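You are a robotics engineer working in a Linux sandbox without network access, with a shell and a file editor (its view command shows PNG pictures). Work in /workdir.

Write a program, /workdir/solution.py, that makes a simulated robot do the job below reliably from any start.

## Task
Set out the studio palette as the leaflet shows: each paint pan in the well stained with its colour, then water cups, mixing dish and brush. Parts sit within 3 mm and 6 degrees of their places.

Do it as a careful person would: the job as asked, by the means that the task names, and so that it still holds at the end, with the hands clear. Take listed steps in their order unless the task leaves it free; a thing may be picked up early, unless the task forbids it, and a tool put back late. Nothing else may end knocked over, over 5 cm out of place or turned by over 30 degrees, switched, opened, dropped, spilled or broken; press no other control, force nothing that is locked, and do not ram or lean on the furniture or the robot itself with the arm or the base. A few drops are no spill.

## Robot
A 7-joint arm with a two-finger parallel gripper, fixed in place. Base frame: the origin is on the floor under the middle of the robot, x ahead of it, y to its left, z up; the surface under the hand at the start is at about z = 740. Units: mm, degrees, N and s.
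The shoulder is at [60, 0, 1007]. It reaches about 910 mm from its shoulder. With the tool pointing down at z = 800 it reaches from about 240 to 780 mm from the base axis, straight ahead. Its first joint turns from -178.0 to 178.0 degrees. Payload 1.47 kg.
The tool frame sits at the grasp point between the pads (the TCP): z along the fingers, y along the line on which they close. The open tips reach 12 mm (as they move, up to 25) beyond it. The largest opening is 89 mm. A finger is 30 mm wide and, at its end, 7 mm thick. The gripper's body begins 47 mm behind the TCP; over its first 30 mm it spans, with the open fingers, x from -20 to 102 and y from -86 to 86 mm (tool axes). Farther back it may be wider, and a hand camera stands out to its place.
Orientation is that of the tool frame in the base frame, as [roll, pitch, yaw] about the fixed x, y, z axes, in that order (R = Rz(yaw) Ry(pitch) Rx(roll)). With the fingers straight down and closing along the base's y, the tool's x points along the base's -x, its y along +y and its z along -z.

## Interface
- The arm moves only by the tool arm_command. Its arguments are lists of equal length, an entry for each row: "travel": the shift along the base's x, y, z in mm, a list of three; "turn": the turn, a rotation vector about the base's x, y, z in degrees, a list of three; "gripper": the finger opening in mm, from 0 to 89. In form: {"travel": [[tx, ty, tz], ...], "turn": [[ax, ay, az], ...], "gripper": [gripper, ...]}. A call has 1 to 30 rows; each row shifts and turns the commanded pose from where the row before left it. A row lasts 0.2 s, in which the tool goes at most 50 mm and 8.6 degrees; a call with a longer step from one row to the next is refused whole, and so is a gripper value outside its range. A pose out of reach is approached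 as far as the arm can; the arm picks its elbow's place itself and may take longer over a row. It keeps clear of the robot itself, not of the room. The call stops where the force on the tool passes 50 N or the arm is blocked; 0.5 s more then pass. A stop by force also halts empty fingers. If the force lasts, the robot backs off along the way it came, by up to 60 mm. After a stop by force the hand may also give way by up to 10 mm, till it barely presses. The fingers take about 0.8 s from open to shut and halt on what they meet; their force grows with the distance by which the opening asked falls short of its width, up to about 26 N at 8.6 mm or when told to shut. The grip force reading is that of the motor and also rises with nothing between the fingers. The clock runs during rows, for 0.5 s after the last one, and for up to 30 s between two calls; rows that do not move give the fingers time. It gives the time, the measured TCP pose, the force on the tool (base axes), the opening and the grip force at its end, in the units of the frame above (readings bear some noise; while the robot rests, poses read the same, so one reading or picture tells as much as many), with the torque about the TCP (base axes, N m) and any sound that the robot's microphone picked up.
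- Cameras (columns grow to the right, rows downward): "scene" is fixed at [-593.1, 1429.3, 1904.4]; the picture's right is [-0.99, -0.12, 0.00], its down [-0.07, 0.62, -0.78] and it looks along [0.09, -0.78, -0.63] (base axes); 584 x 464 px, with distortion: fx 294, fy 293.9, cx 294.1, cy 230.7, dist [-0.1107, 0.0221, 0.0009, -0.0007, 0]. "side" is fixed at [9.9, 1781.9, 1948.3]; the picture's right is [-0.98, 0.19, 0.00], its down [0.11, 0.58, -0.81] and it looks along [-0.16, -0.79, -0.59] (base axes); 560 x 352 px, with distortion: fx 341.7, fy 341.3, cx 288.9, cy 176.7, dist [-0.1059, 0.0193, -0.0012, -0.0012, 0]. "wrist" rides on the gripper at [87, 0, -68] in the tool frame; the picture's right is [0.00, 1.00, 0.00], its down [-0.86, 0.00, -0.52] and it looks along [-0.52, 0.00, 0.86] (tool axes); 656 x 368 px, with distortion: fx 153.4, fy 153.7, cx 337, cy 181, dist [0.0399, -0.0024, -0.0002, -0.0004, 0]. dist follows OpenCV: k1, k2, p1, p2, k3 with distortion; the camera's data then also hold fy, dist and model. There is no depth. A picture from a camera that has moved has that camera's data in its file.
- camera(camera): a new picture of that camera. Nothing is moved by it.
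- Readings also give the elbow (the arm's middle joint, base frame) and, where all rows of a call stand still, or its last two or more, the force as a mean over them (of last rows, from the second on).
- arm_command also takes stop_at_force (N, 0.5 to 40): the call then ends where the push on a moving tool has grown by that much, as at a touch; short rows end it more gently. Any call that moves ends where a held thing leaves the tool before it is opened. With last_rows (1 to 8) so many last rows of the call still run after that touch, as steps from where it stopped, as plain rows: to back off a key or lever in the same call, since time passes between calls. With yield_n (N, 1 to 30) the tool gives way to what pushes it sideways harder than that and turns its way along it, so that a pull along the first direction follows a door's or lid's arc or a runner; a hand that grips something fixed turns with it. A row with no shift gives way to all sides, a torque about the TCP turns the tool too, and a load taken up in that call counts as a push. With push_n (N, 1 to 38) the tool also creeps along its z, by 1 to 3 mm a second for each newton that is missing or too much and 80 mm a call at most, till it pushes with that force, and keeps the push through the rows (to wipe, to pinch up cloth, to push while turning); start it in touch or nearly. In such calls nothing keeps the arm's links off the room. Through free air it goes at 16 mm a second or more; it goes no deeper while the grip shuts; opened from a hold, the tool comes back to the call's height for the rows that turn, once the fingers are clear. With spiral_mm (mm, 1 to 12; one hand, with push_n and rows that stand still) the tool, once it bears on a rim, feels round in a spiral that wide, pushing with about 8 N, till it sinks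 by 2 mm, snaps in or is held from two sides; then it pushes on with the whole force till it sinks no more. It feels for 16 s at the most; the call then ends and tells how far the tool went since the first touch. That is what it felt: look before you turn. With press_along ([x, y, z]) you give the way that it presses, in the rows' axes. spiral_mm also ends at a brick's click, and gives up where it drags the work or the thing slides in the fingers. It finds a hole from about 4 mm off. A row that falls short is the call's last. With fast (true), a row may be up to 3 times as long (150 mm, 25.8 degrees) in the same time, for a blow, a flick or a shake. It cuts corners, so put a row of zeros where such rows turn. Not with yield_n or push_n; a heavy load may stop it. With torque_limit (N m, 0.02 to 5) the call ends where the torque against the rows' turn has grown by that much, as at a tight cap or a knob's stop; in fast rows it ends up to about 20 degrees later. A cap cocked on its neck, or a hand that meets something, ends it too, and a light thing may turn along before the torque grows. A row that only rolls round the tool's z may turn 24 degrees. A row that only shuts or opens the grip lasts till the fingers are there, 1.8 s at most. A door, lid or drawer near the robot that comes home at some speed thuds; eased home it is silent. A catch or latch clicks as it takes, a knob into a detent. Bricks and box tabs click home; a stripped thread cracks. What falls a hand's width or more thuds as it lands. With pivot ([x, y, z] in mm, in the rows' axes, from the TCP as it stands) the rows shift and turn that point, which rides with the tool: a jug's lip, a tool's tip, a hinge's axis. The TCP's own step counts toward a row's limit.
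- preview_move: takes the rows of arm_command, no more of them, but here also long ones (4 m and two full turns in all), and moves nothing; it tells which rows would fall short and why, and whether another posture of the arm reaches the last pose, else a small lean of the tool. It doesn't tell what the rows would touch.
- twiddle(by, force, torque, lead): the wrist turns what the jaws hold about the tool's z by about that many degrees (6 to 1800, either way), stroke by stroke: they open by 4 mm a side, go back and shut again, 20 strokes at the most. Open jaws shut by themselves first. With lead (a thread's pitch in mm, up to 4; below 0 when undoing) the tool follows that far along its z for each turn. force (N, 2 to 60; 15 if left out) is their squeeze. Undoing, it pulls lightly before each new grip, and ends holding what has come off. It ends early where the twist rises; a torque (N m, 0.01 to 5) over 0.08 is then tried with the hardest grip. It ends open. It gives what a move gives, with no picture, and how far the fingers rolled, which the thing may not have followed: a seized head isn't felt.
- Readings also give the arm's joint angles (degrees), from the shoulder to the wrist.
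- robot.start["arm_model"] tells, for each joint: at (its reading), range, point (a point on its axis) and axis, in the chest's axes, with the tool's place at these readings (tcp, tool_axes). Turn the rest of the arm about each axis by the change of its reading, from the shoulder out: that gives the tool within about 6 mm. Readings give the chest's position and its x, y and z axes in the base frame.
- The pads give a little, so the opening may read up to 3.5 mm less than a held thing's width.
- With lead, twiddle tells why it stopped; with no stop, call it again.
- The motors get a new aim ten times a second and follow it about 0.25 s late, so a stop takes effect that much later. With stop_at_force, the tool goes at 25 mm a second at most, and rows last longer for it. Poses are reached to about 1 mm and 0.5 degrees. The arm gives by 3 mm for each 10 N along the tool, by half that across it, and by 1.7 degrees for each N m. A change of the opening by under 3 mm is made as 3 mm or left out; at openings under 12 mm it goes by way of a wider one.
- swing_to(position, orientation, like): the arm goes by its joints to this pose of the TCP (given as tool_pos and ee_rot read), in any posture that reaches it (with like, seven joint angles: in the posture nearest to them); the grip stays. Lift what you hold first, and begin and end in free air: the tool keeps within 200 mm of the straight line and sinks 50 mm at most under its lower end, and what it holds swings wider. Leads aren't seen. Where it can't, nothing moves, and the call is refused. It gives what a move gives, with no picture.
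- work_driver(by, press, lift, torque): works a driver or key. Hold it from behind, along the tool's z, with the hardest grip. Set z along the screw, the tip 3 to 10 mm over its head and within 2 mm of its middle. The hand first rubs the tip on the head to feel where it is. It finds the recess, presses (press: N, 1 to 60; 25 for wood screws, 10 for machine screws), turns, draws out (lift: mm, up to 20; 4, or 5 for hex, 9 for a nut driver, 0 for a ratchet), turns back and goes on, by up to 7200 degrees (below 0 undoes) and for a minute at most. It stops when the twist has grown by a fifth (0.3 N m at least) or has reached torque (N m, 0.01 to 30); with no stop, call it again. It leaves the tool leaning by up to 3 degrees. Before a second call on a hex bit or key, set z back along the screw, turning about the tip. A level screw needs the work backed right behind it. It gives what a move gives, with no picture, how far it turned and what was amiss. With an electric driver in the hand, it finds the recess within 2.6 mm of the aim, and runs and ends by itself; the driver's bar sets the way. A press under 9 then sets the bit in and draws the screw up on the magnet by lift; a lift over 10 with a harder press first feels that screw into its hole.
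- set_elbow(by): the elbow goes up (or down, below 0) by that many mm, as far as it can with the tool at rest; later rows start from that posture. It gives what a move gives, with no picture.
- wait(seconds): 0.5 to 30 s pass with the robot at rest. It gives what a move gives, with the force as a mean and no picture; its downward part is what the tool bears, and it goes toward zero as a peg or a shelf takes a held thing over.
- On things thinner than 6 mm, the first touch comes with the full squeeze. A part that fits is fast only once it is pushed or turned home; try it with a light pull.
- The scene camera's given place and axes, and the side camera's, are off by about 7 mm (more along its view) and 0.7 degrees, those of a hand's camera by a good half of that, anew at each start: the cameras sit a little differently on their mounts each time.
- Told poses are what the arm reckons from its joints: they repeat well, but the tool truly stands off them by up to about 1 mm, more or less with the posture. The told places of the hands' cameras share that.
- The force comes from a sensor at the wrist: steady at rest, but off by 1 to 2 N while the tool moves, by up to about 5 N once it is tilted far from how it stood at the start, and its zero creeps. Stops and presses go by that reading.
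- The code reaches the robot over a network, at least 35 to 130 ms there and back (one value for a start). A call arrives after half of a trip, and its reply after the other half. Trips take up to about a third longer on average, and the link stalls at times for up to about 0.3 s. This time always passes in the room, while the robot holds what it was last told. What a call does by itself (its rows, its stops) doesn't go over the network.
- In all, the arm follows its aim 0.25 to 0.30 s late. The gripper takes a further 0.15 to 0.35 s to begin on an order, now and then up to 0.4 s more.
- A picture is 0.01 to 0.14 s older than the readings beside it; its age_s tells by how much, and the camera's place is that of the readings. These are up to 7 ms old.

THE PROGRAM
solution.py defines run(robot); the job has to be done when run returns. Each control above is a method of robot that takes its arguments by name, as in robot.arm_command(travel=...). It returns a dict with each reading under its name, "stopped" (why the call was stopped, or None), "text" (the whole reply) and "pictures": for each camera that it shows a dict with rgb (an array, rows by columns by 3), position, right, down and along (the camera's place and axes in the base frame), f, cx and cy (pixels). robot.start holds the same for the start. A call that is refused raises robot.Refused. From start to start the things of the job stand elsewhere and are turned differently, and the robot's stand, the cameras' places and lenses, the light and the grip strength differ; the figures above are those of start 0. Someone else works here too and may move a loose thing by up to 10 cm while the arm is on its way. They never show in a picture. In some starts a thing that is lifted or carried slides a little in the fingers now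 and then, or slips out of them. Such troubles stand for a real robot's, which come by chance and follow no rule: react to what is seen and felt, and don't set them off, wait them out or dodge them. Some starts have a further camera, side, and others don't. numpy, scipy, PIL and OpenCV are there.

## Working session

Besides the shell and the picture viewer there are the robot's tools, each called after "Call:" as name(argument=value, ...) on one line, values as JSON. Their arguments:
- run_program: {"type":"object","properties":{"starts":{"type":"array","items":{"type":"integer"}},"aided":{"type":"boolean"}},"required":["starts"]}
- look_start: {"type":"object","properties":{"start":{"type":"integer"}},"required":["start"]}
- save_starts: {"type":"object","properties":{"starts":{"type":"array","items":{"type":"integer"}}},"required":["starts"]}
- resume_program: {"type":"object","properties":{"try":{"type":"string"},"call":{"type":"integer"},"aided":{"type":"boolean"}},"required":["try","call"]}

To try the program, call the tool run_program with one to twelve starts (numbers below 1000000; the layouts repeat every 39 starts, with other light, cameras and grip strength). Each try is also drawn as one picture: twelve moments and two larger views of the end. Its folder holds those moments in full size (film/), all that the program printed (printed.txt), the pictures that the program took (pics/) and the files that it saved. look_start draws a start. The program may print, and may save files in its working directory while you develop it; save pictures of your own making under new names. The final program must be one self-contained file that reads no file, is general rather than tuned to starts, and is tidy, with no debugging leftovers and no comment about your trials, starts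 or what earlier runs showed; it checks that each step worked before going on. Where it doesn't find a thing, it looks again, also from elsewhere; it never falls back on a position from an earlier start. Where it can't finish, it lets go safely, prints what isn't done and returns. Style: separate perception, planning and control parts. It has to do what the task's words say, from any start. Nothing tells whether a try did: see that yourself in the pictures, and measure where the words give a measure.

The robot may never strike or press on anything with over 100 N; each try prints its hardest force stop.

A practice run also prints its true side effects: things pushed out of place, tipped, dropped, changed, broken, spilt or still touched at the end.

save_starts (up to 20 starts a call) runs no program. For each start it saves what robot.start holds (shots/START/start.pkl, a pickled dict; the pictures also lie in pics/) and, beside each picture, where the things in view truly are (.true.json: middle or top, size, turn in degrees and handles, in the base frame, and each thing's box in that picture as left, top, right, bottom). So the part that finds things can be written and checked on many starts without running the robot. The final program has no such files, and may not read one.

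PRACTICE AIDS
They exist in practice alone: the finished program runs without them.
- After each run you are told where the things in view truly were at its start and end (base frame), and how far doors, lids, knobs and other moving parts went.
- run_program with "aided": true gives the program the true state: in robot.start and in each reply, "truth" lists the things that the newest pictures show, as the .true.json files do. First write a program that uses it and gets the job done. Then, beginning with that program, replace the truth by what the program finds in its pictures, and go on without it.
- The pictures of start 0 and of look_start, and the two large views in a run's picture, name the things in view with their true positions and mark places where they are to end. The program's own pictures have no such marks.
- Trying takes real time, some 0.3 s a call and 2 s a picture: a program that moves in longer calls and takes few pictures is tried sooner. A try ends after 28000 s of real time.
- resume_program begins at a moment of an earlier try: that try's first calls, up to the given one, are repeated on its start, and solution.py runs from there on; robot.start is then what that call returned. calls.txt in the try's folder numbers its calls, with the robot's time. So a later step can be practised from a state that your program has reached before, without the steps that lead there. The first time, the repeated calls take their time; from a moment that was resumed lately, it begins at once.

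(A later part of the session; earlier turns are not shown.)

```bash
cd /workdir && cat src/30_parts.py
```

```text
# =============================================================================
# Perception: the parts
# =============================================================================

TURNED_OVER = pose(rotation=turn(Y * 180))
BUSY = 0.045
SURE = {"pan": 0.35, "cup": 0.3, "dish": 0.33, "brush": 0.4}
FAINT = np.array([0.06, 0.14, 0.14])


class Part:
    """A part as it was last seen."""

    def __init__(self, shape, where, score=0.0):
        self.shape, self.pose, self.score = shape, where, score

    @property
    def centre(self):
        return self.pose[:3, 3]

    @property
    def tilt(self):
        return angle_between(self.pose[:3, 2], Z)

    def pieces(self):
        """Points on each of the part's convex pieces."""
        return [carry(self.pose, piece) for piece in self.shape.pieces]

    def overlaps(self, other):
        """Whether the two reach well into each other."""
        if np.linalg.norm(self.centre - other.centre) > self.shape.radius + other.shape.radius:
            return False
        for a, b in ((self, other), (other, self)):
            inside = carry(inverse(a.pose) @ b.pose, np.vstack([b.shape.skin, 0.5 * b.shape.skin]))
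            if (np.abs(inside) < a.shape.half * 0.75).all(1).mean() > 0.02:
                return True
        return False


def line_responses(before, middle, after, far_before, far_after):
    """How much tones sampled across a line look like a ridge, a step and an edge."""
    pale, left, right = middle[..., 3], far_before[..., 3], far_after[..., 3]
    ridge = np.minimum(pale - (left + right) / 2, 3 * (pale - np.maximum(left, right)))
    change = after - before
    return ridge, change[..., 3], np.sqrt((change[..., 0] ** 2 + change[..., 1] ** 2 + change[..., 2] ** 2) / 3)


def saturated(response, faint):
    response = np.maximum(response - faint / 4, 0)
    return response / (response + faint)


def part_marks(view, shape, where, reach):
    """Where a picture shows a part's lines: points, pixels, directions, weights, strengths."""
    weights = shape.weights_from(carry(inverse(where), view.eye), where[2, :3])
    index = np.nonzero(weights)[0]
    if not len(index):
        return None
    points, axes = carry(where, shape.points[index]), where[:3, :3].T
    pixels, across = crossings(view, points, shape.along[index] @ axes, shape.toward[index] @ axes)
    good = view.shows(pixels + 2 * across) & view.shows(pixels - 2 * across)
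    index, pixels, across = index[good], pixels[good], across[good]
    if not len(index):
        return None
    offsets = np.arange(-reach - 2.5, reach + 2.6, 0.5)
    tones = sample(view.tone, pixels[:, None] + across[:, None] * offsets[:, None])
    responses = line_responses(tones[:, 2:-6], tones[:, 4:-4], tones[:, 6:-2], tones[:, :-8], tones[:, 8:])
    looks, offsets = shape.looks[index], offsets[4:-4]
    nearness = 1 - 0.4 * (offsets / (reach + 0.5)) ** 2
    offset, height = best_peaks(np.choose(looks[:, None], responses) * nearness, offsets)
    return (shape.points[index], pixels + across * offset[:, None], across, weights[index],
            saturated(height, FAINT[looks]))


LOOSE, LEVEL = (8, 8, 8, 20, 20, 20), (8, 8, 0, 0, 0, 20)


def fit_part(shape, where, views, spread=LOOSE, reaches=(4, 3, 2, 1.5), frame=None):
    """Fits a part's pose to pictures; it may shift and turn by spread along a frame's axes."""
    hub = pose(where[:3, 3], None if frame is None else frame[:3, :3])
    local, values = inverse(hub) @ where, np.zeros(6)
    score = 0.0
    for reach in reaches:
        marks = [(v, part_marks(v, shape, where, reach)) for v in views]
        marks = [(v, *m) for v, m in marks if m is not None]
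        if not marks:
            break
        weights, strengths = (np.concatenate([m[k] for m in marks]) for k in (4, 5))

        def residuals(trial):
            moved = nudged(hub, trial) @ local
            return np.concatenate([((v.project(carry(moved, points)) - seen) * across).sum(1)
                                   for v, points, seen, across, _, _ in marks])

        values, misfit = solve(residuals, values, spread, 0.4 + reach / 4,
                               weights * strengths / (4 * shape.grain))
        where = nudged(hub, values) @ local
        met = weights * strengths / (1 + (misfit / 0.9) ** 4)
        score = float(met.sum() / (weights.sum() + 30))
    return Part(shape, where, score)


def best_views(views, point, count, slanting=False):
    """The nearest views that show the surroundings of a point, from above or from aslant."""
    around = point + ring(25, 0, 8)[0]
    merits = []
    for view in views:
        steep = max(unit(view.eye - point)[2], 0)
        angle = steep * (1.08 - steep ** 2) if slanting else steep ** 0.5
        merits.append(view.shows(view.project(around)).mean() ** 3 * angle / np.linalg.norm(view.eye - point))
    return [views[i] for i in np.argsort(merits)[::-1][:count] if merits[i] > 0.3 * max(merits) > 0]


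class Patch:
    """A piece of a picture as a camera facing it would see it, with maps of its lines."""

    WAYS = 16

    def __init__(self, view, centre, grain, half):
        sight = unit(centre - view.eye)
        right = unit(np.cross(sight, Y))
        self.axes = np.array([right, np.cross(sight, right), sight]).T
        self.eye, self.half, self.size = view.eye, half, 2 * half + 1
        self.zoom = np.linalg.norm(centre - view.eye) / grain
        fine = (np.arange(2 * self.size) - self.size + 0.5) * grain / 2
        pixels = view.project(centre + fine[None, :, None] * right + fine[:, None, None] * self.axes[:, 1])
        tone = cv2.resize(sample(view.tone, pixels), None, fx=0.5, fy=0.5, interpolation=cv2.INTER_AREA)
        self.seen = cv2.erode(view.shows(pixels[::2, ::2]).astype(np.uint8), np.ones((3, 3), np.uint8))
        maps = []
        for way in ring(1, 0, self.WAYS)[0][:self.WAYS // 2, :2]:
            before, after, far_before, far_after = (
                cv2.warpAffine(tone, np.c_[np.eye(2), -way * d], tone.shape[:2], borderMode=cv2.BORDER_REPLICATE)
                for d in (-1, 1, -1.7, 1.7))
            maps.append(line_responses(before, tone, after, far_before, far_after))
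        maps = np.array(maps).swapaxes(0, 1)
        maps = np.concatenate([maps, maps * np.float32([1, -1, 1])[:, None, None, None]], 1)
        maps -= 0.6 * np.roll(np.where([[[[0]]], [[[1]]], [[[0]]]], np.abs(maps), np.maximum(maps, 0)), self.WAYS // 4, 1)
        maps = saturated(maps, np.float32(FAINT)[:, None, None, None])
        maps = np.where(self.seen, maps * 255, 50).astype(np.uint8).reshape(-1, self.size)
        self.maps = cv2.dilate(maps, cv2.getStructuringElement(cv2.MORPH_CROSS, (3, 3))).ravel()

    def project(self, points):
        local = (points - self.eye) @ self.axes
        return local[..., :2] / local[..., 2:] * self.zoom

    def _flat(self, pixels):
        pixels = np.round(pixels).astype(np.int32)
        return pixels[..., 0] + pixels[..., 1] * self.size

    def scores(self, shape, rotations, centres, count=36):
        """How well a shape shows in each rotation at each of that rotation's centres."""
        middle = centres.mean(1)
        weights = shape.weights_from(np.einsum("hi,hij->hj", self.eye - middle, rotations), rotations[:, 2])
        rows = np.arange(len(weights))[:, None]
        shares = (weights + 1e-6).cumsum(1)
        chosen = np.searchsorted((shares / shares[:, -1:] + rows).ravel(), rows + (np.arange(count) + 0.5) / count)
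        chosen %= weights.shape[1]
        points, along, toward = (v[chosen] @ rotations.transpose(0, 2, 1)
                                 for v in (shape.points, shape.along, shape.toward))
        pixels, across = crossings(self, points + middle[:, None], along, toward)
        way = np.round(np.arctan2(across[..., 1], across[..., 0]) / (2 * np.pi) * self.WAYS) % self.WAYS
        lines = ((shape.looks[chosen] * self.WAYS + way).astype(np.int32) * self.size ** 2
                 + self._flat(pixels - self.project(middle)[:, None]))
        cells = lines[..., None] + self._flat(self.project(centres) + self.half)[:, None]
        return self.maps.take(cells, mode="clip").sum(1, dtype=np.uint16) / (255 * count)


def resting_turns(shape, downhill, rests):
    """The rotations in which a part may lie, also leaning over a step."""
    step = min(10.0, 190 * shape.grain / shape.radius)
    level = [[turn(Z * angle) @ rest for angle in np.arange(0, period or 1, step)]
             for rest, period in shape.rests[:rests]]
    rotations = sum(level, [])
    if downhill is not None and shape is not BRUSH:
        leans = ((16, -35), (16, 35), (26, 0), (36, -25), (36, 25)) if shape is not DISH else ((7, 0),)
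        for lean, aside in leans:
            rotations += [turn(turn(Z * aside) @ np.cross(Z, downhill) * lean) @ r for r in level[0]]
    return np.array(rotations)


def guesses(shape, patches, spot, ground, rests):
    """The few best poses of a shape within the tile round a spot."""
    step = 1.6 * shape.grain
    spots = level_grid(pose(spot, ground.palette[:3, :3]), [-7.5 * step] * 2, [8 * step] * 2, 0, step)
    spots = spots.reshape(-1, 3)
    rotations = resting_turns(shape, ground.downhill(spot, 30 * shape.grain), rests)
    centres = np.repeat(spots[None], len(rotations), 0)
    centres[..., 2] = ground.rest_heights(shape, rotations, spots)
    if shape is BRUSH:
        rotations, centres = np.vstack([rotations] * 2), np.vstack([centres, centres + Z * CRADLE_HEIGHT])
    scores = np.mean([patch.scores(shape, rotations, centres) for patch in patches], 0)
    found = []
    for index in np.argsort(-scores.max(1))[:25]:
        where = pose(centres[index, scores[index].argmax()], rotations[index])
        if all(angle_between(where[:3, 2], other.pose[:3, 2]) > 28
               or np.linalg.norm(where[:3, 3] - other.centre) > 15 for other in found):
            found.append(Part(shape, where, scores[index].max()))
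    return [part for part in found[:3] if part.score > max(0.25, found[0].score - 0.1)]


def search(shapes, views, ground, low, high, rests=3, skip=lambda spot: False):
    """Parts of these shapes (of one grain) within a box of the palette's frame, the best first."""
    grain, radius = shapes[0].grain, max(shape.radius for shape in shapes)
    tile = 16 * 1.6 * grain
    counts = np.ceil(np.subtract(high, low) / tile - 1e-6)
    first = np.add(low, high) / 2 - (counts - 1) * tile / 2
    rough = []
    for spot in level_grid(ground.palette, first, first + (counts - 0.5) * tile, 0, tile).reshape(-1, 3):
        spot[2] = ground.height(spot) + 10
        if skip(spot):
            continue
        near = best_views(views, spot, 3, shapes[0] is CUP)
        around = spot + level_grid(np.eye(4), (-tile / 2,) * 2, (tile / 2 + 1,) * 2, 0, tile / 4)
        if near and np.min([pick(v.busy, v.project(around)) for v in near[:2]], 0).max() > BUSY:
            patches = [Patch(v, spot, grain, int((radius + tile * 0.75) / grain) + 4) for v in near]
            rough += [part for shape in shapes for part in guesses(shape, patches, spot, ground, rests)]
    rough.sort(key=lambda part: -part.score)
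    fitted = []
    for i, part in enumerate(rough):
        rivals = [other.score for other in rough[:i] if other.shape is part.shape
                  and np.linalg.norm(other.centre - part.centre) < 0.7 * radius]
        if len(rivals) < 4 and max(rivals, default=0) < part.score + 0.12:
            fitted.append(fit_part(part.shape, part.pose, best_views(views, part.centre, 4, part.shape is CUP)))
    return sorted(fitted, key=lambda part: -part.score)


def paint_colour(part, views, ground):
    """The colour of a pan's paint where it is well lit and free of glare, as in white light."""
    width, length, height = PAN_SIZE
    across, along = np.meshgrid(np.linspace(-0.25, 0.25, 3), np.linspace(-0.3, 0.3, 5))
    faces = [(Z, np.stack([across * width, along * length, np.full_like(along, height / 2)], -1))]
    for out, run, half in ((X, Y * length, width / 2), (Y, X * width, length / 2)):
        faces += [(side * out, side * out * half + along[..., None] * run + Z * (2.7 + across[..., None] * 4))
                  for side in (-1, 1)]
    colours = []
    for view in best_views(views, part.centre, 5):
        for normal, points in faces:
            normal = part.pose[:3, :3] @ normal
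            colour, seen = view.flattened(carry(part.pose, points))
            if normal[2] > 0.6 and normal @ unit(view.eye - part.centre) > 0.35 and seen.mean() > 0.7:
                colours.append(np.median(colour[seen], 0) / ground.light(view))
    colours.sort(key=lambda colour: colour.min() / colour.max())
    return np.median(colours[:len(colours) // 2 + 1], 0) if colours else None


def colour_misfit(colour, name):
    """How far a colour is from the named paint, in units of the usual scatter."""
    off = np.log(colour + 20) - np.log(np.array(PAN_WELLS[name][3]) + 20.0)
    return float(np.hypot(np.linalg.norm(off - off.mean()) / 0.08, off.mean() / 0.16))


def distinct(parts, others=()):
    """Those of the parts, the best first, that reach into no better one and none of the others."""
    kept = []
    for part in parts:
        if not any(part.overlaps(other) for other in [*kept, *others]):
            kept.append(part)
    return kept


def mouth_shade(cup, views, ground):
    """How bright a cup's open end looks, or None if no picture shows it."""
    disc = carry(cup.pose, ring(10, CUP_HEIGHT / 2, 12)[0])[None]
    shades = []
    for view in views:
        colours, seen = view.flattened(disc)
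        if unit(view.eye - disc[0, 0]) @ cup.pose[:3, 2] > 0.3 and seen.all():
            shades.append(np.median(colours[0] / ground.light(view)))
    return np.mean(shades) if shades else None


def settled(part, views, ground):
    """The part laid exactly on a face, if it seems to rest on one on level ground."""
    for rest, _ in part.shape.rests:
        ups = [rest[2], rest[2] * (-1, -1, 1)]
        if part.shape.is_round:
            ups = [unit(part.pose[2, :3] * (1, 1, 0)) * np.hypot(*rest[2, :2]) + Z * rest[2, 2]]
        for up in ups:
            up = part.pose[:3, :3] @ up
            if angle_between(up, Z) < 7:
                rotation = Rotation.align_vectors([Z], [up])[0].as_matrix() @ part.pose[:3, :3]
                height = ground.rest_heights(part.shape, rotation[None], part.centre[None])[0, 0]
                level = fit_part(part.shape, pose((*part.centre[:2], height), rotation), views, LEVEL)
                if abs(height - part.centre[2]) < 3 and level.score > 0.9 * part.score:
                    return level
    return part


def likelihood(part, views, ground):
    """How much a fit's score counts, given how it lies and what its faces look like."""
    if part.shape is CUP and abs(part.tilt - 90) < 25:
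        shade = mouth_shade(part, views, ground)
        return 1.0 if shade is None else float(np.interp(shade, (35, 65), (1.25, 0.6)))
    if part.shape is PALE_PAN and part.tilt > 135:
        foot = paint_colour(Part(PALE_PAN, part.pose @ TURNED_OVER), views, ground)
        if foot is not None and colour_misfit(foot, "beige") < colour_misfit(foot, "white"):
            return 0.3
    return float(np.interp(part.tilt, (100, 112, 160, 170), (1.0, 0.7, 0.7, 0.9)))


def best_reading(shape, fits, views, ground):
    """The pose that suits a shape best, starting from rival fits of one part, also turned over."""
    views = best_views(views, fits[0].centre, 4, shape is CUP)
    starts = [fit.pose for fit in fits[:4]]
    if shape is not DISH:
        starts += [start @ TURNED_OVER for start in starts[:2]]
    readings = [fit_part(shape, start, views) for start in starts]
    best = max(readings, key=lambda reading: reading.score * likelihood(reading, views, ground))
    return settled(best, views, ground)


def name_pans(fits, names, views, ground, others):
    """Tells by their paint which of the fitted pans are the named ones."""
    pans = [pan for pan in distinct([fit for fit in fits if fit.score > 0.3], others)]
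    colours = [paint_colour(pan, views, ground) for pan in pans]
    cost = np.full((len(names), len(pans) + len(names)), 6.0)
    for j, (pan, colour) in enumerate(zip(pans, colours)):
        if colour is not None:
            misfits = {name: colour_misfit(colour, name) for name in PAN_WELLS}
            for i, name in enumerate(names):
                rivalry = misfits[name] - min(misfits.values())
                cost[i, j] = 0.6 * misfits[name] + 1.5 * rivalry + 14 * max(0.0, 0.55 - pan.score)
    named = {}
    for i, j in zip(*linear_sum_assignment(cost)):
        if j < len(pans) and cost[i, j] < 6:
            rivals = [fit for fit in fits if np.linalg.norm(fit.centre - pans[j].centre) < 12]
            named[names[i]] = best_reading(SHAPES[names[i]], rivals, views, ground)
    return named


def recognise(name, views, ground, low, high, others):
    """The named part if the pictures show it within a box of the palette's frame, or None."""
    shape = SHAPES[name]
    if shape.kind == "pan":
        fits = search([PAINTED_PAN, WHITE_PAN], views, ground, low, high, len(shape.rests))
        return name_pans(fits, [name], views, ground, others).get(name)
    fits = [fit for fit in search([shape], views, ground, low, high) if distinct([fit], others)]
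    if not fits:
        return None
    rivals = [fit for fit in fits if np.linalg.norm(fit.centre - fits[0].centre) < 12]
    part = best_reading(shape, rivals, views, ground)
    return part if part.score > SURE[shape.kind] else None


def confirmed(name, part, views, ground):
    """The part fitted anew if the pictures still show it about where it was, or None."""
    found = best_reading(part.shape, [part], views, ground)
    if found.score < SURE[part.shape.kind] + 0.05 or np.linalg.norm(found.centre - part.centre) > 6:
        return None
    if name in PAN_WELLS:
        return name_pans([found], [name], views, ground, ()).get(name)
    return found


def off_home(name, part, palette):
    """How far a part is from its place: level distance, height and angle."""
    home = palette @ HOMES[name]
    shift = part.centre - home[:3, 3]
    angle = angle_between(part.pose[:3, 2], home[:3, 2])
    if not part.shape.is_round:
        angle = np.hypot(angle, wrap(bearing(part.pose[:3, 0]) - bearing(home[:3, 0]), 180))
    return np.array([np.linalg.norm(shift[:2]), abs(shift[2]), angle])
```

Call:
run_program(starts=[0])

```text
start 0: the program ran to its end; ended at 14867 s after 11084 calls; force stops 0; side effects: none; picture: runs/009_start0/film.png
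truly, at the start (base frame, mm): green paint pan middle [374.0, -117.0, 759.0], turned -11.0 degrees; teal paint pan middle [345.0, -197.0, 759.0], turned 137.0 degrees; blue paint pan middle [510.0, -211.0, 759.0], turned -123.0 degrees; black paint pan middle [295.0, 426.0, 759.0], turned 88.0 degrees; grey paint pan middle [404.0, -221.0, 759.0], turned -17.0 degrees; brown paint pan middle [286.0, 508.0, 756.0], turned 143.0 degrees; purple paint pan middle [259.0, 143.0, 757.0], turned 129.0 degrees; pink paint pan middle [586.0, 335.0, 759.0], turned 26.0 degrees; red paint pan middle [607.0, -137.0, 759.0], turned 146.0 degrees; orange paint pan middle [269.0, -60.0, 759.0], turned -141.0 degrees; gold paint pan middle [516.0, -160.0, 759.0], turned -90.0 degrees; yellow paint pan middle [369.0, 493.0, 759.0], turned -86.0 degrees; beige paint pan middle [390.0, 397.0, 759.0], turned -99.0 degrees; white paint pan middle [465.0, -75.0, 759.0], turned -81.0 degrees; mixing dish middle [479.0, 430.0, 766.0], turned -83.0 degrees; small water cup middle [569.0, -72.0, 768.0], turned 162.0 degrees
truly, at the end (base frame, mm): green paint pan middle [525.0, 261.0, 765.0], turned -93.0 degrees; teal paint pan middle [370.0, 363.0, 759.0], turned 140.0 degrees; blue paint pan middle [530.0, 168.0, 770.0], turned -93.0 degrees; black paint pan middle [345.0, -168.0, 759.0], turned -31.0 degrees; grey paint pan middle [492.0, -197.0, 759.0], turned 65.0 degrees; brown paint pan middle [468.0, 49.0, 769.0], turned -3.0 degrees; purple paint pan middle [432.0, -173.0, 759.0], turned 155.0 degrees; pink paint pan middle [382.0, 92.0, 772.0], turned -90.0 degrees; red paint pan middle [536.0, -158.0, 759.0], turned 71.0 degrees; orange paint pan middle [384.0, 183.0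, 772.0], turned -89.0 degrees; gold paint pan middle [402.0, -83.0, 759.0], turned -104.0 degrees; yellow paint pan middle [380.0, 268.0, 765.0], turned 87.0 degrees; beige paint pan middle [431.0, 297.0, 765.0], turned 177.0 degrees; white paint pan middle [476.0, -82.0, 759.0], turned -11.0 degrees; mixing dish middle [495.0, 238.0, 786.0], turned -75.0 degrees; small water cup middle [553.0, -84.0, 768.0], turned -71.0 degrees
Not set out: grey pan, black pan, blue pan, teal pan, green pan, white pan, beige pan, purple pan, brown pan, yellow pan, gold pan, orange pan, red pan, pink pan, first cup, second cup, mixing dish, brush.
16857s short 4.1 grey #114; short 7.5 grey #120; jiggled 0.3 #121; short 7.0 black #149; short 7.4 black #155; jiggled -0.0 #156; short 6.3 blue #189; short 5.7 blue #195; jiggled 1.4 #196; unseated blue #200; short 7.8 blue #233; short 6.7 blue #239; jiggled 0.0 #240; unseated blue #244; short 6.5 blue #277; short 7.6 blue #283; jiggled 0.3 #284; unseated blue #288; short 5.7 blue #315; short 5.9 blue #321; jiggled -0.7 #322; unseated blue #326; short 7.2 blue #358; short 9.4 blue #372; jiggled 3.9 #373; short 12.4 blue #386; jiggled 12.2 #387; unseated blue #391; short 7.1 blue #433; short 6.9 blue #439; jiggled 2.8 #440; unseated blue #444; short 7.9 blue #469; short 8.0 blue #475; jiggled 7.8 #
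```

```bash
cd /workdir && ls -la runs/009_start0 | head -20 && sed -n 1,200p runs/009_start0/log.txt | cut -c1-230
```

```text
total 759812
drwxr-xr-x  4 agent agent      4096 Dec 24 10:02 .
drwxr-xr-x 20 agent agent      4096 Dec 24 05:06 ..
-rw-r--r--  1 agent agent      2747 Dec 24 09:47 cal.pkl
-rw-r--r--  1 agent agent    281079 Jan  1  1970 calls.txt
drwxr-xr-x  2 agent agent      4096 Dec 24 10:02 film
-rw-r--r--  1 agent agent   1171814 Jan  1  1970 film.png
-rw-r--r--  1 agent agent   1466344 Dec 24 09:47 log.txt
drwxr-xr-x  2 agent agent    159744 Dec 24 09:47 pics
-rw-r--r--  1 agent agent       914 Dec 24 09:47 printed.txt
-rw-r--r--  1 agent agent 774824912 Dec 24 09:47 shots.pkl
-rw-r--r--  1 agent agent     99290 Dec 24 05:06 solution.py
> find_palette [] #0 0s
  #1 shot 0 find_palette:
  #3 5s arm_c 27  [437.3, 124.3, 891.6] [179.9, -19.8, 18.3] F [0.0, 0.6, 0.2] w 88.8 0.1 q [17, -19, 1, 157, 1, 22, -1] 
  #4 shot 1 find_palette:
  #6 8s arm_c 9  [440.5, 85.6, 842.5] [179.9, -34.7, 78.8] F [0.4, 1.5, -2.2] w 88.8 0.0 q [51, -6, -52, 148, 50, 40, -120] 
  #7 shot 2 find_palette:
  #9 10s arm_c 9  [448.1, 130.4, 842.4] [-179.8, 0.0, 128.8] F [0.1, 0.2, 0.2] w 88.8 0.0 q [53, 0, -35, 140, 0, 40, -110] 
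  #10 shot 3 find_palette:
  #12 13s arm_c 22  [417.4, 150.0, 850.4] [-179.8, -29.9, -31.4] F [-0.6, -0.2, 1.6] w 88.8 0.1 q [44, -9, -12, 152, -55, 35, 109] 
  #13 shot 4 find_palette:
  #15 16s arm_c 10  [449.5, 129.2, 833.2] [-179.9, 5.1, -91.4] F [0.3, 0.2, -0.5] w 88.8 0.2 q [41, 1, -24, 141, 8, 37, 101] 
  #16 shot 5 find_palette:
  #18 18s arm_c 14  [390.4, 138.3, 816.8] [180.0, -50.0, -6.3] F [-1.0, 1.1, 1.3] w 88.8 0.1 q [34, -10, 0, 165, -119, 34, 151] 
  #19 shot 6 find_palette:
  #21 22s arm_c 10  [455.2, 127.1, 825.5] [-179.9, 15.2, -41.3] F [-0.1, 0.0, -0.9] w 88.8 0.1 q [41, 10, -29, 130, 22, 52, 38] 
  #22 shot 7 find_palette:
  #24 25s arm_c 13  [359.6, 261.4, 797.7] [-180.0, 0.2, 41.2] F [0.2, 0.1, 0.0] w 0.0 21.3 q [53, 5, -12, 144, 2, 32, -2] 
  #25 26s arm_c 14 {'stop_at_force': 2} [358.3, 261.5, 788.3] [-180.0, 0.2, 41.1] F [-0.1, 0.0, 0.1] w 0.0 21.1 q [53, 6, -12, 144, 2, 30, -2] stopped in row 12: the force on the tool changed by as much as was asked; the commanded
  #26 27s arm_c 1  [358.4, 261.5, 788.3] [-180.0, 0.2, 41.1] F [-0.1, -0.3, 0.2] w 0.0 20.5 q [53, 6, -12, 144, 2, 30, -2] mean force: [-0.11, 0.01, 0.34]
  #27 29s arm_c 1  [357.4, 261.0, 828.8] [179.8, -0.3, 41.2] F [-0.2, 0.3, -0.1] w 0.0 20.9 q [53, -1, -12, 143, -1, 37, 1] 
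< find_palette [V V V V V V V V] (None, array([447.5, 130.8, 763.9]), array([ 0.3 ,  0.83, -8.09, -0.32,  0.11, -0.02]))
> survey [[V V V V V V V V]] #27 29s
  #29 30s arm_c 3  [307.8, 290.0, 858.4] [179.7, -15.4, 50.0] F [0.0, 0.7, -0.1] w 88.0 0.8 q [55, -15, -6, 158, -4, 22, 3] 
  #30 shot 8 survey:
  #32 31s arm_c 5  [304.0, 475.7, 858.1] [179.5, -15.3, 21.9] F [0.4, 0.6, 0.2] w 88.8 0.1 q [59, 14, 6, 122, -22, 35, 61] 
  #33 shot 9 survey:
  #35 33s arm_c 10  [447.2, 475.1, 859.4] [179.8, -10.2, 91.5] F [0.6, 0.2, -0.5] w 88.8 0.2 q [32, 30, 20, 99, -4, 45, -40] 
  #36 shot 10 survey:
  #38 35s arm_c 12  [564.7, 455.4, 853.6] [180.0, -27.2, 10.9] F [0.3, 0.6, 0.4] w 88.8 0.0 q [56, 35, -14, 97, -17, 27, 49] 
  #39 shot 11 survey:
  #41 36s arm_c 7  [572.9, 258.7, 846.0] [179.6, -37.1, 59.6] F [1.0, 1.6, -1.9] w 88.8 0.1 q [-33, 32, 56, 130, -3, 3, -45] 
  #42 shot 12 survey:
  #44 38s arm_c 9  [560.1, 135.0, 851.1] [180.0, -30.3, -5.8] F [-0.1, 0.5, 0.8] w 88.8 0.1 q [53, 11, -40, 138, -39, 6, 59] 
  #45 shot 13 survey:
  #47 39s arm_c 6  [558.6, -66.7, 846.8] [179.8, -37.7, 36.3] F [0.3, 1.8, -0.6] w 88.8 0.1 q [-83, 23, 71, 139, 39, 12, -91] 
  #48 shot 14 survey:
  #50 42s arm_c 22  [567.5, -84.5, 859.6] [179.7, -10.4, -79.7] F [-1.0, -0.9, 0.8] w 88.8 0.0 q [-149, -18, 141, 119, 2, 44, 72] 
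  #51 42s arm_c 1  [567.1, -84.8, 859.7] [179.8, -10.4, -79.7] F [-0.6, -0.5, 0.3] w 88.8 0.0 q [-149, -18, 141, 119, 2, 44, 72] mean force: [-0.54, -0.21, 0.57]
  #52 43s arm_c 3  [467.7, -84.5, 872.2] [179.9, -10.4, -79.7] F [0.2, -0.5, 0.4] w 88.8 0.1 q [-139, 6, 132, 139, -21, 44, 87] 
  #53 44s swing 0  [467.6, 23.2, 871.5] [179.9, -10.1, -67.4] F [-0.2, -0.4, 0.8] w 88.8 0.0 q [5, -5, 2, 141, -14, 43, 85] 
  #55 45s arm_c 4  [566.7, -84.4, 858.8] [179.7, -9.8, -79.7] F [-0.4, -0.2, 0.6] w 88.8 0.1 q [-2, 14, -4, 119, -12, 45, 82] 
  #56 shot 15 survey:
  #58 47s arm_c 9  [567.6, -205.9, 852.9] [179.9, -26.9, -22.1] F [-0.5, 0.2, 1.3] w 88.8 0.1 q [-27, 13, 4, 134, -5, 7, 4] 
  #59 shot 16 survey:
  #61 48s arm_c 10  [546.8, -221.4, 857.2] [179.9, -17.2, 47.5] F [0.0, 0.4, -0.4] w 88.8 0.0 q [-57, 20, 29, 116, 11, 43, -85] 
  #62 shot 17 survey:
  #64 50s arm_c 16  [446.0, -234.0, 858.8] [-179.9, -10.1, -71.7] F [0.4, -0.2, 0.5] w 88.8 0.0 q [-39, 1, 10, 137, -12, 35, 52] 
  #65 shot 18 survey:
  #67 52s arm_c 13  [442.2, -80.2, 859.2] [179.8, -10.0, 18.7] F [0.1, 0.3, 0.0] w 88.8 0.0 q [-22, -10, 9, 150, 12, 32, -42] 
  #68 shot 19 survey:
  #70 54s arm_c 5  [292.6, -218.9, 858.2] [179.9, -15.0, -1.6] F [-0.1, -0.1, 0.7] w 88.8 0.1 q [-40, -27, -9, 165, 13, 31, -57] 
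  #71 shot 20 survey:
  #73 55s arm_c 6  [311.0, -52.4, 858.1] [179.9, -3.0, -41.2] F [-0.6, 0.3, 1.0] w 88.8 0.1 q [-36, -42, 29, 169, 23, 49, 13] 
  #74 shot 21 survey:
  #76 57s arm_c 13  [300.4, 135.8, 858.5] [179.9, -2.8, 48.7] F [-0.2, -0.1, 0.1] w 88.8 0.1 q [3, -36, 28, 165, 24, 47, -37] 
  #77 shot 22 survey:
<< recognise <dish [-300.3, 33.8, 2.0] tilt 0 yaw 187 s0.68> 
<< recognise <brush [1.1, 143.0, 2.3] tilt 90 yaw -88 s0.64> 
>> seek [first cup <cup [138.3, 163.7, 4.3] tilt 1 yaw 90 s0.51> 16] #77 130s
  #79 139s arm_c 8  [599.2, -21.0, 815.5] [-179.9, -0.2, 49.0] F [0.4, 0.1, -0.1] w 88.8 0.1 q [-19, 25, 18, 111, -10, 45, -44] 
  #80 shot 23 seek:first cup
  #82 141s arm_c 14  [599.4, 6.0, 815.7] [-179.7, 0.1, -50.9] F [0.6, 0.2, 0.2] w 88.8 0.0 q [0, 24, 1, 112, 0, 44, 52] 
  #83 shot 24 seek:first cup
<<< confirmed <cup [138.2, 163.4, 4.0] tilt 0 yaw 90 s0.60> best <cup [138.2, 163.4, 4.0] tilt 0 yaw 90 s0.60>
<< seek [<cup [138.2, 163.4, 4.0] tilt 0 yaw 90 s0.60> [V V]] 
>> seek [second cup <cup [202.3, 123.9, 4.2] tilt 1 yaw 90 s0.49> 16] #83 142s
  #85 143s arm_c 2  [561.2, -56.3, 815.6] [-179.7, 0.0, -57.8] F [0.2, 0.5, 0.0] w 88.8 0.1 q [-4, 19, -2, 120, 1, 41, 50] 
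  #86 shot 25 seek:second cup
  #88 145s arm_c 14  [557.5, -82.0, 814.8] [179.9, 0.1, 41.9] F [0.5, 0.2, 0.3] w 88.8 0.0 q [-20, 19, 11, 120, -6, 42, -47] 
  #89 shot 26 seek:second cup
<<< confirmed <cup [202.3, 123.4, 4.0] tilt 0 yaw 90 s0.60> best <cup [202.3, 123.4, 4.0] tilt 0 yaw 90 s0.60>
<< seek [<cup [202.3, 123.4, 4.0] tilt 0 yaw 90 s0.60> [V V]] 
< survey None 
=   mixing dish <dish [-300.3, 33.8, 2.0] tilt 0 yaw 187 s0.68>
=   brush <brush [1.1, 143.0, 2.3] tilt 90 yaw -88 s0.64>
=   grey <pan [351.2, -41.0, -5.0] tilt 0 yaw 253 s0.49>
=   black <pan [-296.3, -150.6, -5.0] tilt 0 yaw 178 s0.65>
=   blue <pan [341.2, 64.8, -5.0] tilt 0 yaw 147 s0.64>
=   teal <pan [327.3, -100.2, -5.0] tilt 0 yaw 227 s0.61>
=   green <pan [247.0, -71.2, -5.0] tilt 0 yaw 259 s0.67>
=   white <pan [205.3, 20.0, -5.0] tilt 0 yaw 188 s0.65>
=   beige <pan [-267.3, -54.9, -5.0] tilt 0 yaw 171 s0.44>
=   purple <pan [-12.5, -185.9, -7.9] tilt 33 yaw 217 s0.60>
=   brown <pan [-378.4, -159.5, -7.1] tilt 24 yaw 232 s0.65>
=   yellow <pan [-363.6, -76.4, -5.0] tilt 0 yaw 184 s0.59>
=   gold <pan [290.3, 70.6, -5.0] tilt 0 yaw 180 s0.64>
=   orange <pan [189.9, -176.4, -5.0] tilt 0 yaw 129 s0.59>
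=   red <pan [267.2, 162.2, -5.0] tilt 0 yaw 236 s0.65>
=   pink <pan [-205.2, 141.1, -3.9] tilt 1 yaw 116 s0.59>
=   first cup <cup [138.2, 163.4, 4.0] tilt 0 yaw 90 s0.60>
=   second cup <cup [202.3, 123.4, 4.0] tilt 0 yaw 90 s0.60>
> set_out [grey] #89 145s
>> seek [grey <pan [351.2, -41.0, -5.0] tilt 0 yaw 253 s0.49> 128] #89 145s
  #91 146s arm_c 5  [392.5, -223.4, 814.0] [180.0, -0.3, 17.5] F [-0.5, 0.1, 0.0] w 88.8 0.0 q [-34, 2, 0, 143, 0, 35, -52] 
  #92 shot 27 seek:grey
  #94 148s arm_c 14  [403.2, -208.2, 813.1] [179.9, -0.1, -82.7] F [0.2, -0.1, 0.2] w 88.8 0.1 q [-28, 3, -3, 142, 0, 35, 52] 
  #95 shot 28 seek:grey
<<< confirmed <pan [350.9, -41.4, -5.0] tilt 0 yaw 253 s0.56> best <pan [350.9, -41.4, -5.0] tilt 0 yaw 253 s0.56>
<< seek [<pan [350.9, -41.4, -5.0] tilt 0 yaw 253 s0.56> [V V]] 
>> pick [grey <pan [350.9, -41.4, -5.0] tilt 0 yaw 253 s0.56> [V V]] #95 149s
  #97 150s arm_c 11  [404.0, -219.8, 818.1] [-180.0, 0.0, -17.2] F [0.0, -0.2, 0.2] w 47.2 0.0 q [-29, 3, -3, 141, 0, 36, -16] 
  #98 shot 29 pick:grey
>>> take [<pan [351.0, -41.6, -5.0] tilt 0 yaw 253 s0.62> [0.0, 0.0, 25.6] 38.00] #98 151s
  #99 151s arm_c 1  [405.8, -219.9, 796.4] [-180.0, 0.0, -17.3] F [0.4, 0.1, 0.0] w 47.2 0.1 q [-29, 7, -3, 141, 1, 32, -16] 
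  #100 152s arm_c 1  [405.7, -221.2, 796.5] [-180.0, 0.0, -16.8] F [0.4, 0.2, 0.2] w 47.2 0.0 q [-29, 7, -3, 141, 1, 32, -16] 
  #101 152s arm_c 1  [406.6, -219.6, 796.5] [-180.0, 0.0, -17.3] F [0.2, 0.2, 0.0] w 47.2 0.1 q [-29, 7, -3, 141, 1, 32, -16] 
  #102 153s arm_c 5 {'stop_at_force': 4} [405.6, -219.9, 784.4] [-180.0, 0.0, -16.8] F [-0.3, 0.0, 0.1] w 47.2 0.1 q [-29, 9, -3, 142, 1, 30, -16] 
  #103 153s arm_c 1  [406.6, -220.9, 784.5] [180.0, 0.0, -17.3] F [0.0, 0.4, 0.3] w 47.2 0.1 q [-29, 9, -3, 141, 1, 30, -16] 
  #104 154s arm_c 1  [405.3, -219.6, 784.3] [-180.0, 0.0, -16.8] F [0.2, -0.1, 0.0] w 47.2 0.1 q [-29, 8, -3, 142, 1, 30, -16] 
  #105 154s arm_c 1  [406.8, -220.9, 784.4] [180.0, 0.0, -17.3] F [0.0, 0.3, 0.0] w 47.2 0.0 q [-29, 9, -3, 141, 1, 30, -16] 
  #106 155s arm_c 1  [406.8, -220.9, 784.4] [180.0, 0.0, -17.3] F [0.0, 0.2, 0.5] w 38.0 26.0 q [-29, 9, -3, 141, 1, 30, -16] mean force: [0.14, 0.27, 0.01]
  #107 156s arm_c 3  [406.5, -220.5, 805.1] [180.0, 0.0, -17.3] F [0.1, 0.2, -0.1] w 38.0 26.0 q [-29, 5, -3, 141, 1, 34, -16] 
<<< take None [-1.0, 0.0, 25.5]
<< pick <plan 0.8 w38 tz[0.0, 0.0, -1.0] home> 
>> put_home [grey <plan 0.8 w38 tz[0.0, 0.0, -1.0] home>] #107 156s
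  #109 158s arm_c 17  [516.8, 40.2, 804.8] [-179.9, -0.3, 89.9] F [0.0, -0.1, -0.2] w 38.0 26.1 q [-16, 14, 21, 130, -8, 37, -79] 
  #110 shot 30 put_home:grey
<<< look V held [-1.8, 0.0, 25.4] pitch -1.5 score 0.36
<<< palette_nearby [[447.2, 130.6, 763.8] 0.98] [ 0.13 -0.29 -0.1   0.    0.   -0.02]
  #111 160s arm_c 1  [519.8, 39.7, 805.7] [-179.9, -1.3, 90.3] F [0.0, 0.1, -0.2] w 38.0 25.7 q [-17, 14, 21, 130, -6, 37, -81] 
  #112 160s arm_c 1  [519.4, 40.7, 804.6] [179.7, -1.3, 89.8] F [0.4, 0.1, -0.1] w 38.0 26.0 q [-16, 14, 21, 130, -6, 36, -81] 
  #113 161s arm_c 1  [518.7, 39.1, 806.1] [-179.8, -1.8, 89.8] F [0.2, -0.2, -0.1] w 38.0 25.7 q [-17, 14, 21, 130, -5, 37, -82] 
  #114 162s arm_c 12 {'stop_at_force': 4} [518.1, 40.3, 794.4] [-179.7, -1.3, 90.2] F [-2.1, 0.0, 0.1] w 38.0 26.0 q [-16, 16, 21, 130, -7, 36, -81] stopped in row 10: the force on the tool changed by as much as was asked; the com
<<< lower 4.15 
  #115 163s arm_c 1  [520.1, 38.9, 806.2] [179.7, -1.9, 90.2] F [0.3, 0.1, -0.3] w 38.0 26.0 q [-17, 14, 21, 130, -5, 36, -82] 
  #116 shot 31 put_home:grey
<<< look V held [-1.7, 0.0, 25.5] pitch -1.9 score 0.36
<<< palette_nearby [[447.3, 130.6, 763.8] 0.98] [ 0.11 -0.16 -0.08  0.    0.    0.01]
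  #117 164s arm_c 1  [519.9, 39.2, 806.0] [179.7, -1.9, 90.2] F [0.3, 0.2, -0.4] w 38.0 25.7 q [-17, 14, 21, 130, -5, 36, -82] 
  #118 165s arm_c 1  [518.6, 40.4, 804.5] [-179.8, -1.8, 89.7] F [0.4, 0.2, -0.4] w 38.0 25.8 q [-17, 14, 21, 130, -6, 37, -82] 
  #119 165s arm_c 1  [519.8, 39.6, 805.6] [-179.8, -1.8, 90.2] F [0.2, 0.4, -0.2] w 38.0 25.4 q [-17, 14, 21, 130, -6, 37, -82] 
  #120 167s arm_c 11 {'stop_at_force': 4} [520.1, 39.4, 797.9] [-179.8, -1.8, 90.2] F [0.1, 0.3, -0.2] w 38.0 25.8 q [-17, 15, 21, 130, -6, 36, -82] stopped in row 7: the force on the tool changed by as much as was asked; the comm
<<< lower 7.55 
  #121 172s arm_c 1 {'push_n': 8, 'spiral_mm': 3.5, 'press_along': [0.0, 0.0, -1.0]} [516.5, 39.3, 790.7] [180.0, -1.3, 90.1] F [0.0, -0.4, 0.7] w 38.0 25.8 q [-16, 16, 20, 131, -7, 34, -80] mean force: [-0.31, 0.15, 6.5] the tool
<<< jiggle 0.35 
  #122 173s arm_c 1  [517.2, 39.2, 790.5] [180.0, -1.3, 90.1] F [0.2, -0.1, 0.0] w 46.8 0.0 q [-16, 16, 20, 131, -7, 34, -80] mean force: [0.24, -0.11, 0.11]
  #123 173s arm_c 3  [516.8, 39.1, 802.3] [179.9, -1.3, 90.1] F [0.4, 0.0, 0.0] w 46.8 0.2 q [-16, 14, 21, 131, -6, 36, -81] 
  #124 174s arm_c 1  [516.8, 39.2, 824.7] [179.9, -1.3, 90.1] F [0.1, 0.0, -0.2] w 46.8 0.1 q [-17, 11, 22, 130, -4, 39, -83] 
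<< put_home None 
  #125 shot 32 set_out:grey
<< sits_right True grey <pan [92.9, 71.7, 1.0] tilt 0 yaw -0 s0.44> [0.9 0.  0.2] 
< set_out None 
> set_out [black] #125 174s
>> seek [black <pan [-296.3, -150.6, -5.0] tilt 0 yaw 178 s0.65> 128] #125 174s
  #127 175s arm_c 10  [302.1, 415.5, 812.9] [179.9, 0.1, 110.9] F [0.4, -0.1, -0.1] w 88.8 0.2 q [21, 20, 39, 125, -19, 41, -38] 
  #128 shot 33 seek:black
  #130 177s arm_c 14  [285.5, 424.7, 813.4] [-179.9, 0.1, 10.8] F [0.2, 0.1, -0.1] w 88.8 0.0 q [39, 17, 24, 125, -10, 40, 58] 
  #131 shot 34 seek:black
<<< confirmed <pan [-295.9, -150.5, -5.0] tilt 0 yaw 178 s0.59> best <pan [-295.9, -150.5, -5.0] tilt 0 yaw 178 s0.59>
<< seek [<pan [-295.9, -150.5, -5.0] tilt 0 yaw 178 s0.59> [V V]] 
>> pick [black <pan [-295.9, -150.5, -5.0] tilt 0 yaw 178 s0.59> [V V]] #131 178s
  #133 180s arm_c 13  [297.3, 427.2, 817.5] [179.8, 0.1, 88.1] F [0.1, -0.1, -0.2] w 46.8 0.2 q [28, 19, 34, 123, -16, 42, -15] 
  #134 shot 35 pick:black
>>> take [<pan [-295.7, -150.5, -5.0] tilt 0 yaw 178 s0.63> [0.0, 0.0, 25.6] 38.00] #134 180s
  #135 181s arm_c 1  [296.7, 426.4, 796.7] [-179.7, 0.1, 87.5] F [-0.1, 0.0, 0.1] w 46.8 0.1 q [29, 22, 33, 124, -18, 40, -14] 
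  #136 181s arm_c 1  [296.5, 426.2, 796.6] [179.8, 0.0, 88.0] F [0.1, -0.1, -0.1] w 46.8 0.1 q [29, 22, 33, 124, -19, 39, -14] 
  #137 182s arm_c 1  [296.6, 426.2, 796.7] [179.8, 0.0, 88.0] F [0.1, -0.3, 0.0] w 46.8 0.1 q [29, 22, 33, 124, -19, 39, -14] 
  #138 182s arm_c 5 {'stop_at_force': 4} [297.0, 426.2, 784.1] [-179.7, 0.1, 88.0] F [0.4, 0.0, -0.1] w 46.8 0.1 q [29, 24, 32, 124, -20, 38, -13] 
  #139 182s arm_c 1  [297.1, 426.2, 784.5] [179.9, -0.4, 87.4] F [0.2, -0.1, 0.0] w 46.8 0.2 q [30, 23, 32, 124, -20, 37, -12] 
  #140 183s arm_c 1  [297.1, 426.5, 784.5] [179.8, 0.0, 88.0] F [0.2, -0.3, 0.4] w 46.8 0.1 q [30, 23, 32, 124, -20, 38, -12] 
  #141 184s arm_c 1  [297.1, 426.5, 784.6] [179.8, 0.0, 88.0] F [0.2, -0.2, 0.2] w 38.0 25.7 q [30, 23, 32, 124, -20, 38, -12] mean force: [0.22, -0.1, 0.22]
  #142 184s arm_c 3  [297.0, 426.6, 804.7] [179.8, 0.0, 87.9] F [0.3, 0.3, -0.3] w 38.0 25.8 q [28, 21, 33, 124, -18, 40, -14] 
<<< take None [-0.1, 0.0, 25.6]
<< pick <plan 0.9 w38 tz[0.0, 0.0, -1.0] home> 
>> put_home [black <plan 0.9 w38 tz[0.0, 0.0, -1.0] home>] #142 184s
  #144 186s arm_c 12  [520.1, 84.5, 805.0] [179.7, 0.2, 90.3] F [0.2, -0.1, -0.2] w 38.0 25.9 q [-6, 15, 16, 129, -7, 37, -74] 
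  #145 shot 36 put_home:black
<<< look V held [-0.1, -0.0, 25.9] pitch -0.4 score 0.45
<<< palette_nearby [[447.1, 130.7, 763.8] 1.00] [ 0.06 -0.43 -0.08  0.    0.   -0.05]
  #146 188s arm_c 1  [518.0, 85.1, 805.3] [-179.7, -0.7, 89.7] F [0.4, -0.1, -0.1] w 38.0 26.1 q [-6, 15, 17, 129, -6, 38, -75] 
  #147 188s arm_c 1  [519.4, 84.5, 806.3] [-179.8, -0.3, 90.2] F [0.1, -0.3, -0.4] w 38.0 26.0 q [-6, 15, 17, 128, -6, 38, -75] 
  #148 189s arm_c 1  [519.3, 84.5, 806.0] [179.7, -0.3, 90.2] F [0.3, -0.3, 0.1] w 38.0 26.1 q [-6, 14, 17, 129, -6, 37, -75] 
  #149 190s arm_c 11 {'stop_at_force': 4} [519.8, 84.7, 797.7] [179.7, -0.3, 89.7] F [-0.1, 0.0, 0.5] w 38.0 25.5 q [-6, 16, 16, 129, -7, 36, -74] stopped in row 8: the force on the tool changed by as much as was asked; the comman
<<< lower 7.00 
  #150 191s arm_c 1  [518.1, 84.1, 805.0] [-179.7, -0.8, 90.2] F [0.5, -0.5, -0.3] w 38.0 24.9 q [-7, 15, 17, 129, -6, 37, -76] 
  #151 shot 37 put_home:black
<<< look V held [-0.5, -0.0, 25.8] pitch -1.4 score 0.49
<<< palette_nearby [[447.2, 130.5, 763.8] 0.97] [ 0.25 -0.27 -0.08  0.    0.   -0.07]
  #152 192s arm_c 1  [519.0, 85.3, 806.2] [179.9, -1.3, 89.7] F [0.5, -0.1, -0.5] w 38.0 26.0 q [-7, 14, 17, 129, -5, 37, -76] 
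  #153 192s arm_c 1  [519.1, 83.9, 804.9] [179.8, -1.3, 89.7] F [0.3, -0.3, -0.3] w 38.0 25.7 q [-7, 15, 17, 129, -5, 37, -76] 
  #154 193s arm_c 1  [519.5, 85.0, 806.3] [-179.8, -1.3, 90.2] F [0.8, -0.3, -0.5] w 38.0 26.0 q [-7, 15, 17, 129, -5, 37, -77] 
  #155 195s arm_c 11 {'stop_at_force': 4} [520.2, 83.6, 798.0] [-179.7, -1.2, 90.2] F [0.4, -0.3, 0.6] w 38.0 25.7 q [-7, 16, 17, 129, -6, 36, -76] stopped in row 9: the force on the tool changed by as much as was asked; the comma
<<< lower 7.38 
  #156 200s arm_c 1 {'push_n': 8, 'spiral_mm': 3.5, 'press_along': [0.0, 0.0, -1.0]} [516.5, 84.5, 790.6] [179.9, -1.2, 89.9] F [0.6, -0.8, 1.4] w 38.0 26.0 q [-7, 16, 17, 130, -6, 34, -76] mean force: [-0.03, -0.76, 6.46] the too
<<< jiggle -0.02 
  #157 201s arm_c 1  [516.4, 84.5, 790.6] [179.9, -1.2, 89.9] F [0.3, 0.0, 0.1] w 46.8 0.1 q [-7, 16, 17, 130, -6, 34, -76] mean force: [0.49, -0.29, 0.37]
  #158 202s arm_c 3  [516.5, 84.1, 802.6] [179.8, -1.2, 89.9] F [0.4, -0.2, 0.0] w 46.8 0.0 q [-7, 14, 17, 130, -5, 36, -76] 
  #159 202s arm_c 1  [516.5, 84.2, 824.9] [179.8, -1.2, 89.9] F [0.6, 0.1, -0.2] w 46.8 0.1 q [-8, 12, 18, 129, -4, 40, -77] 
<< put_home None 
  #160 shot 38 set_out:black
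<< sits_right True black <pan [45.9, 71.4, 1.0] tilt 0 yaw -0 s0.46> [0.6 0.  0.2] 
< set_out None 
> set_out [blue] #160 203s
>> seek [blue <pan [341.2, 64.8, -5.0] tilt 0 yaw 147 s0.64> 128] #160 203s
  #162 204s arm_c 9  [501.5, -216.3, 814.0] [180.0, 0.2, 24.8] F [0.6, -0.1, 0.2] w 88.4 0.1 q [-23, 17, -3, 123, 1, 40, -52] 
  #163 shot 39 seek:blue
  #165 206s arm_c 14  [509.9, -199.8, 813.9] [-179.8, 0.3, -74.8] F [0.7, 0.1, 0.0] w 88.4 0.1 q [-8, 18, -17, 123, 8, 41, 45] 
  #166 shot 40 seek:blue
<<< confirmed <pan [340.9, 64.2, -5.0] tilt 0 yaw 147 s0.63> best <pan [340.9, 64.2, -5.0] tilt 0 yaw 147 s0.63>
<< seek [<pan [340.9, 64.2, -5.0] tilt 0 yaw 147 s0.63> [V V]] 
```

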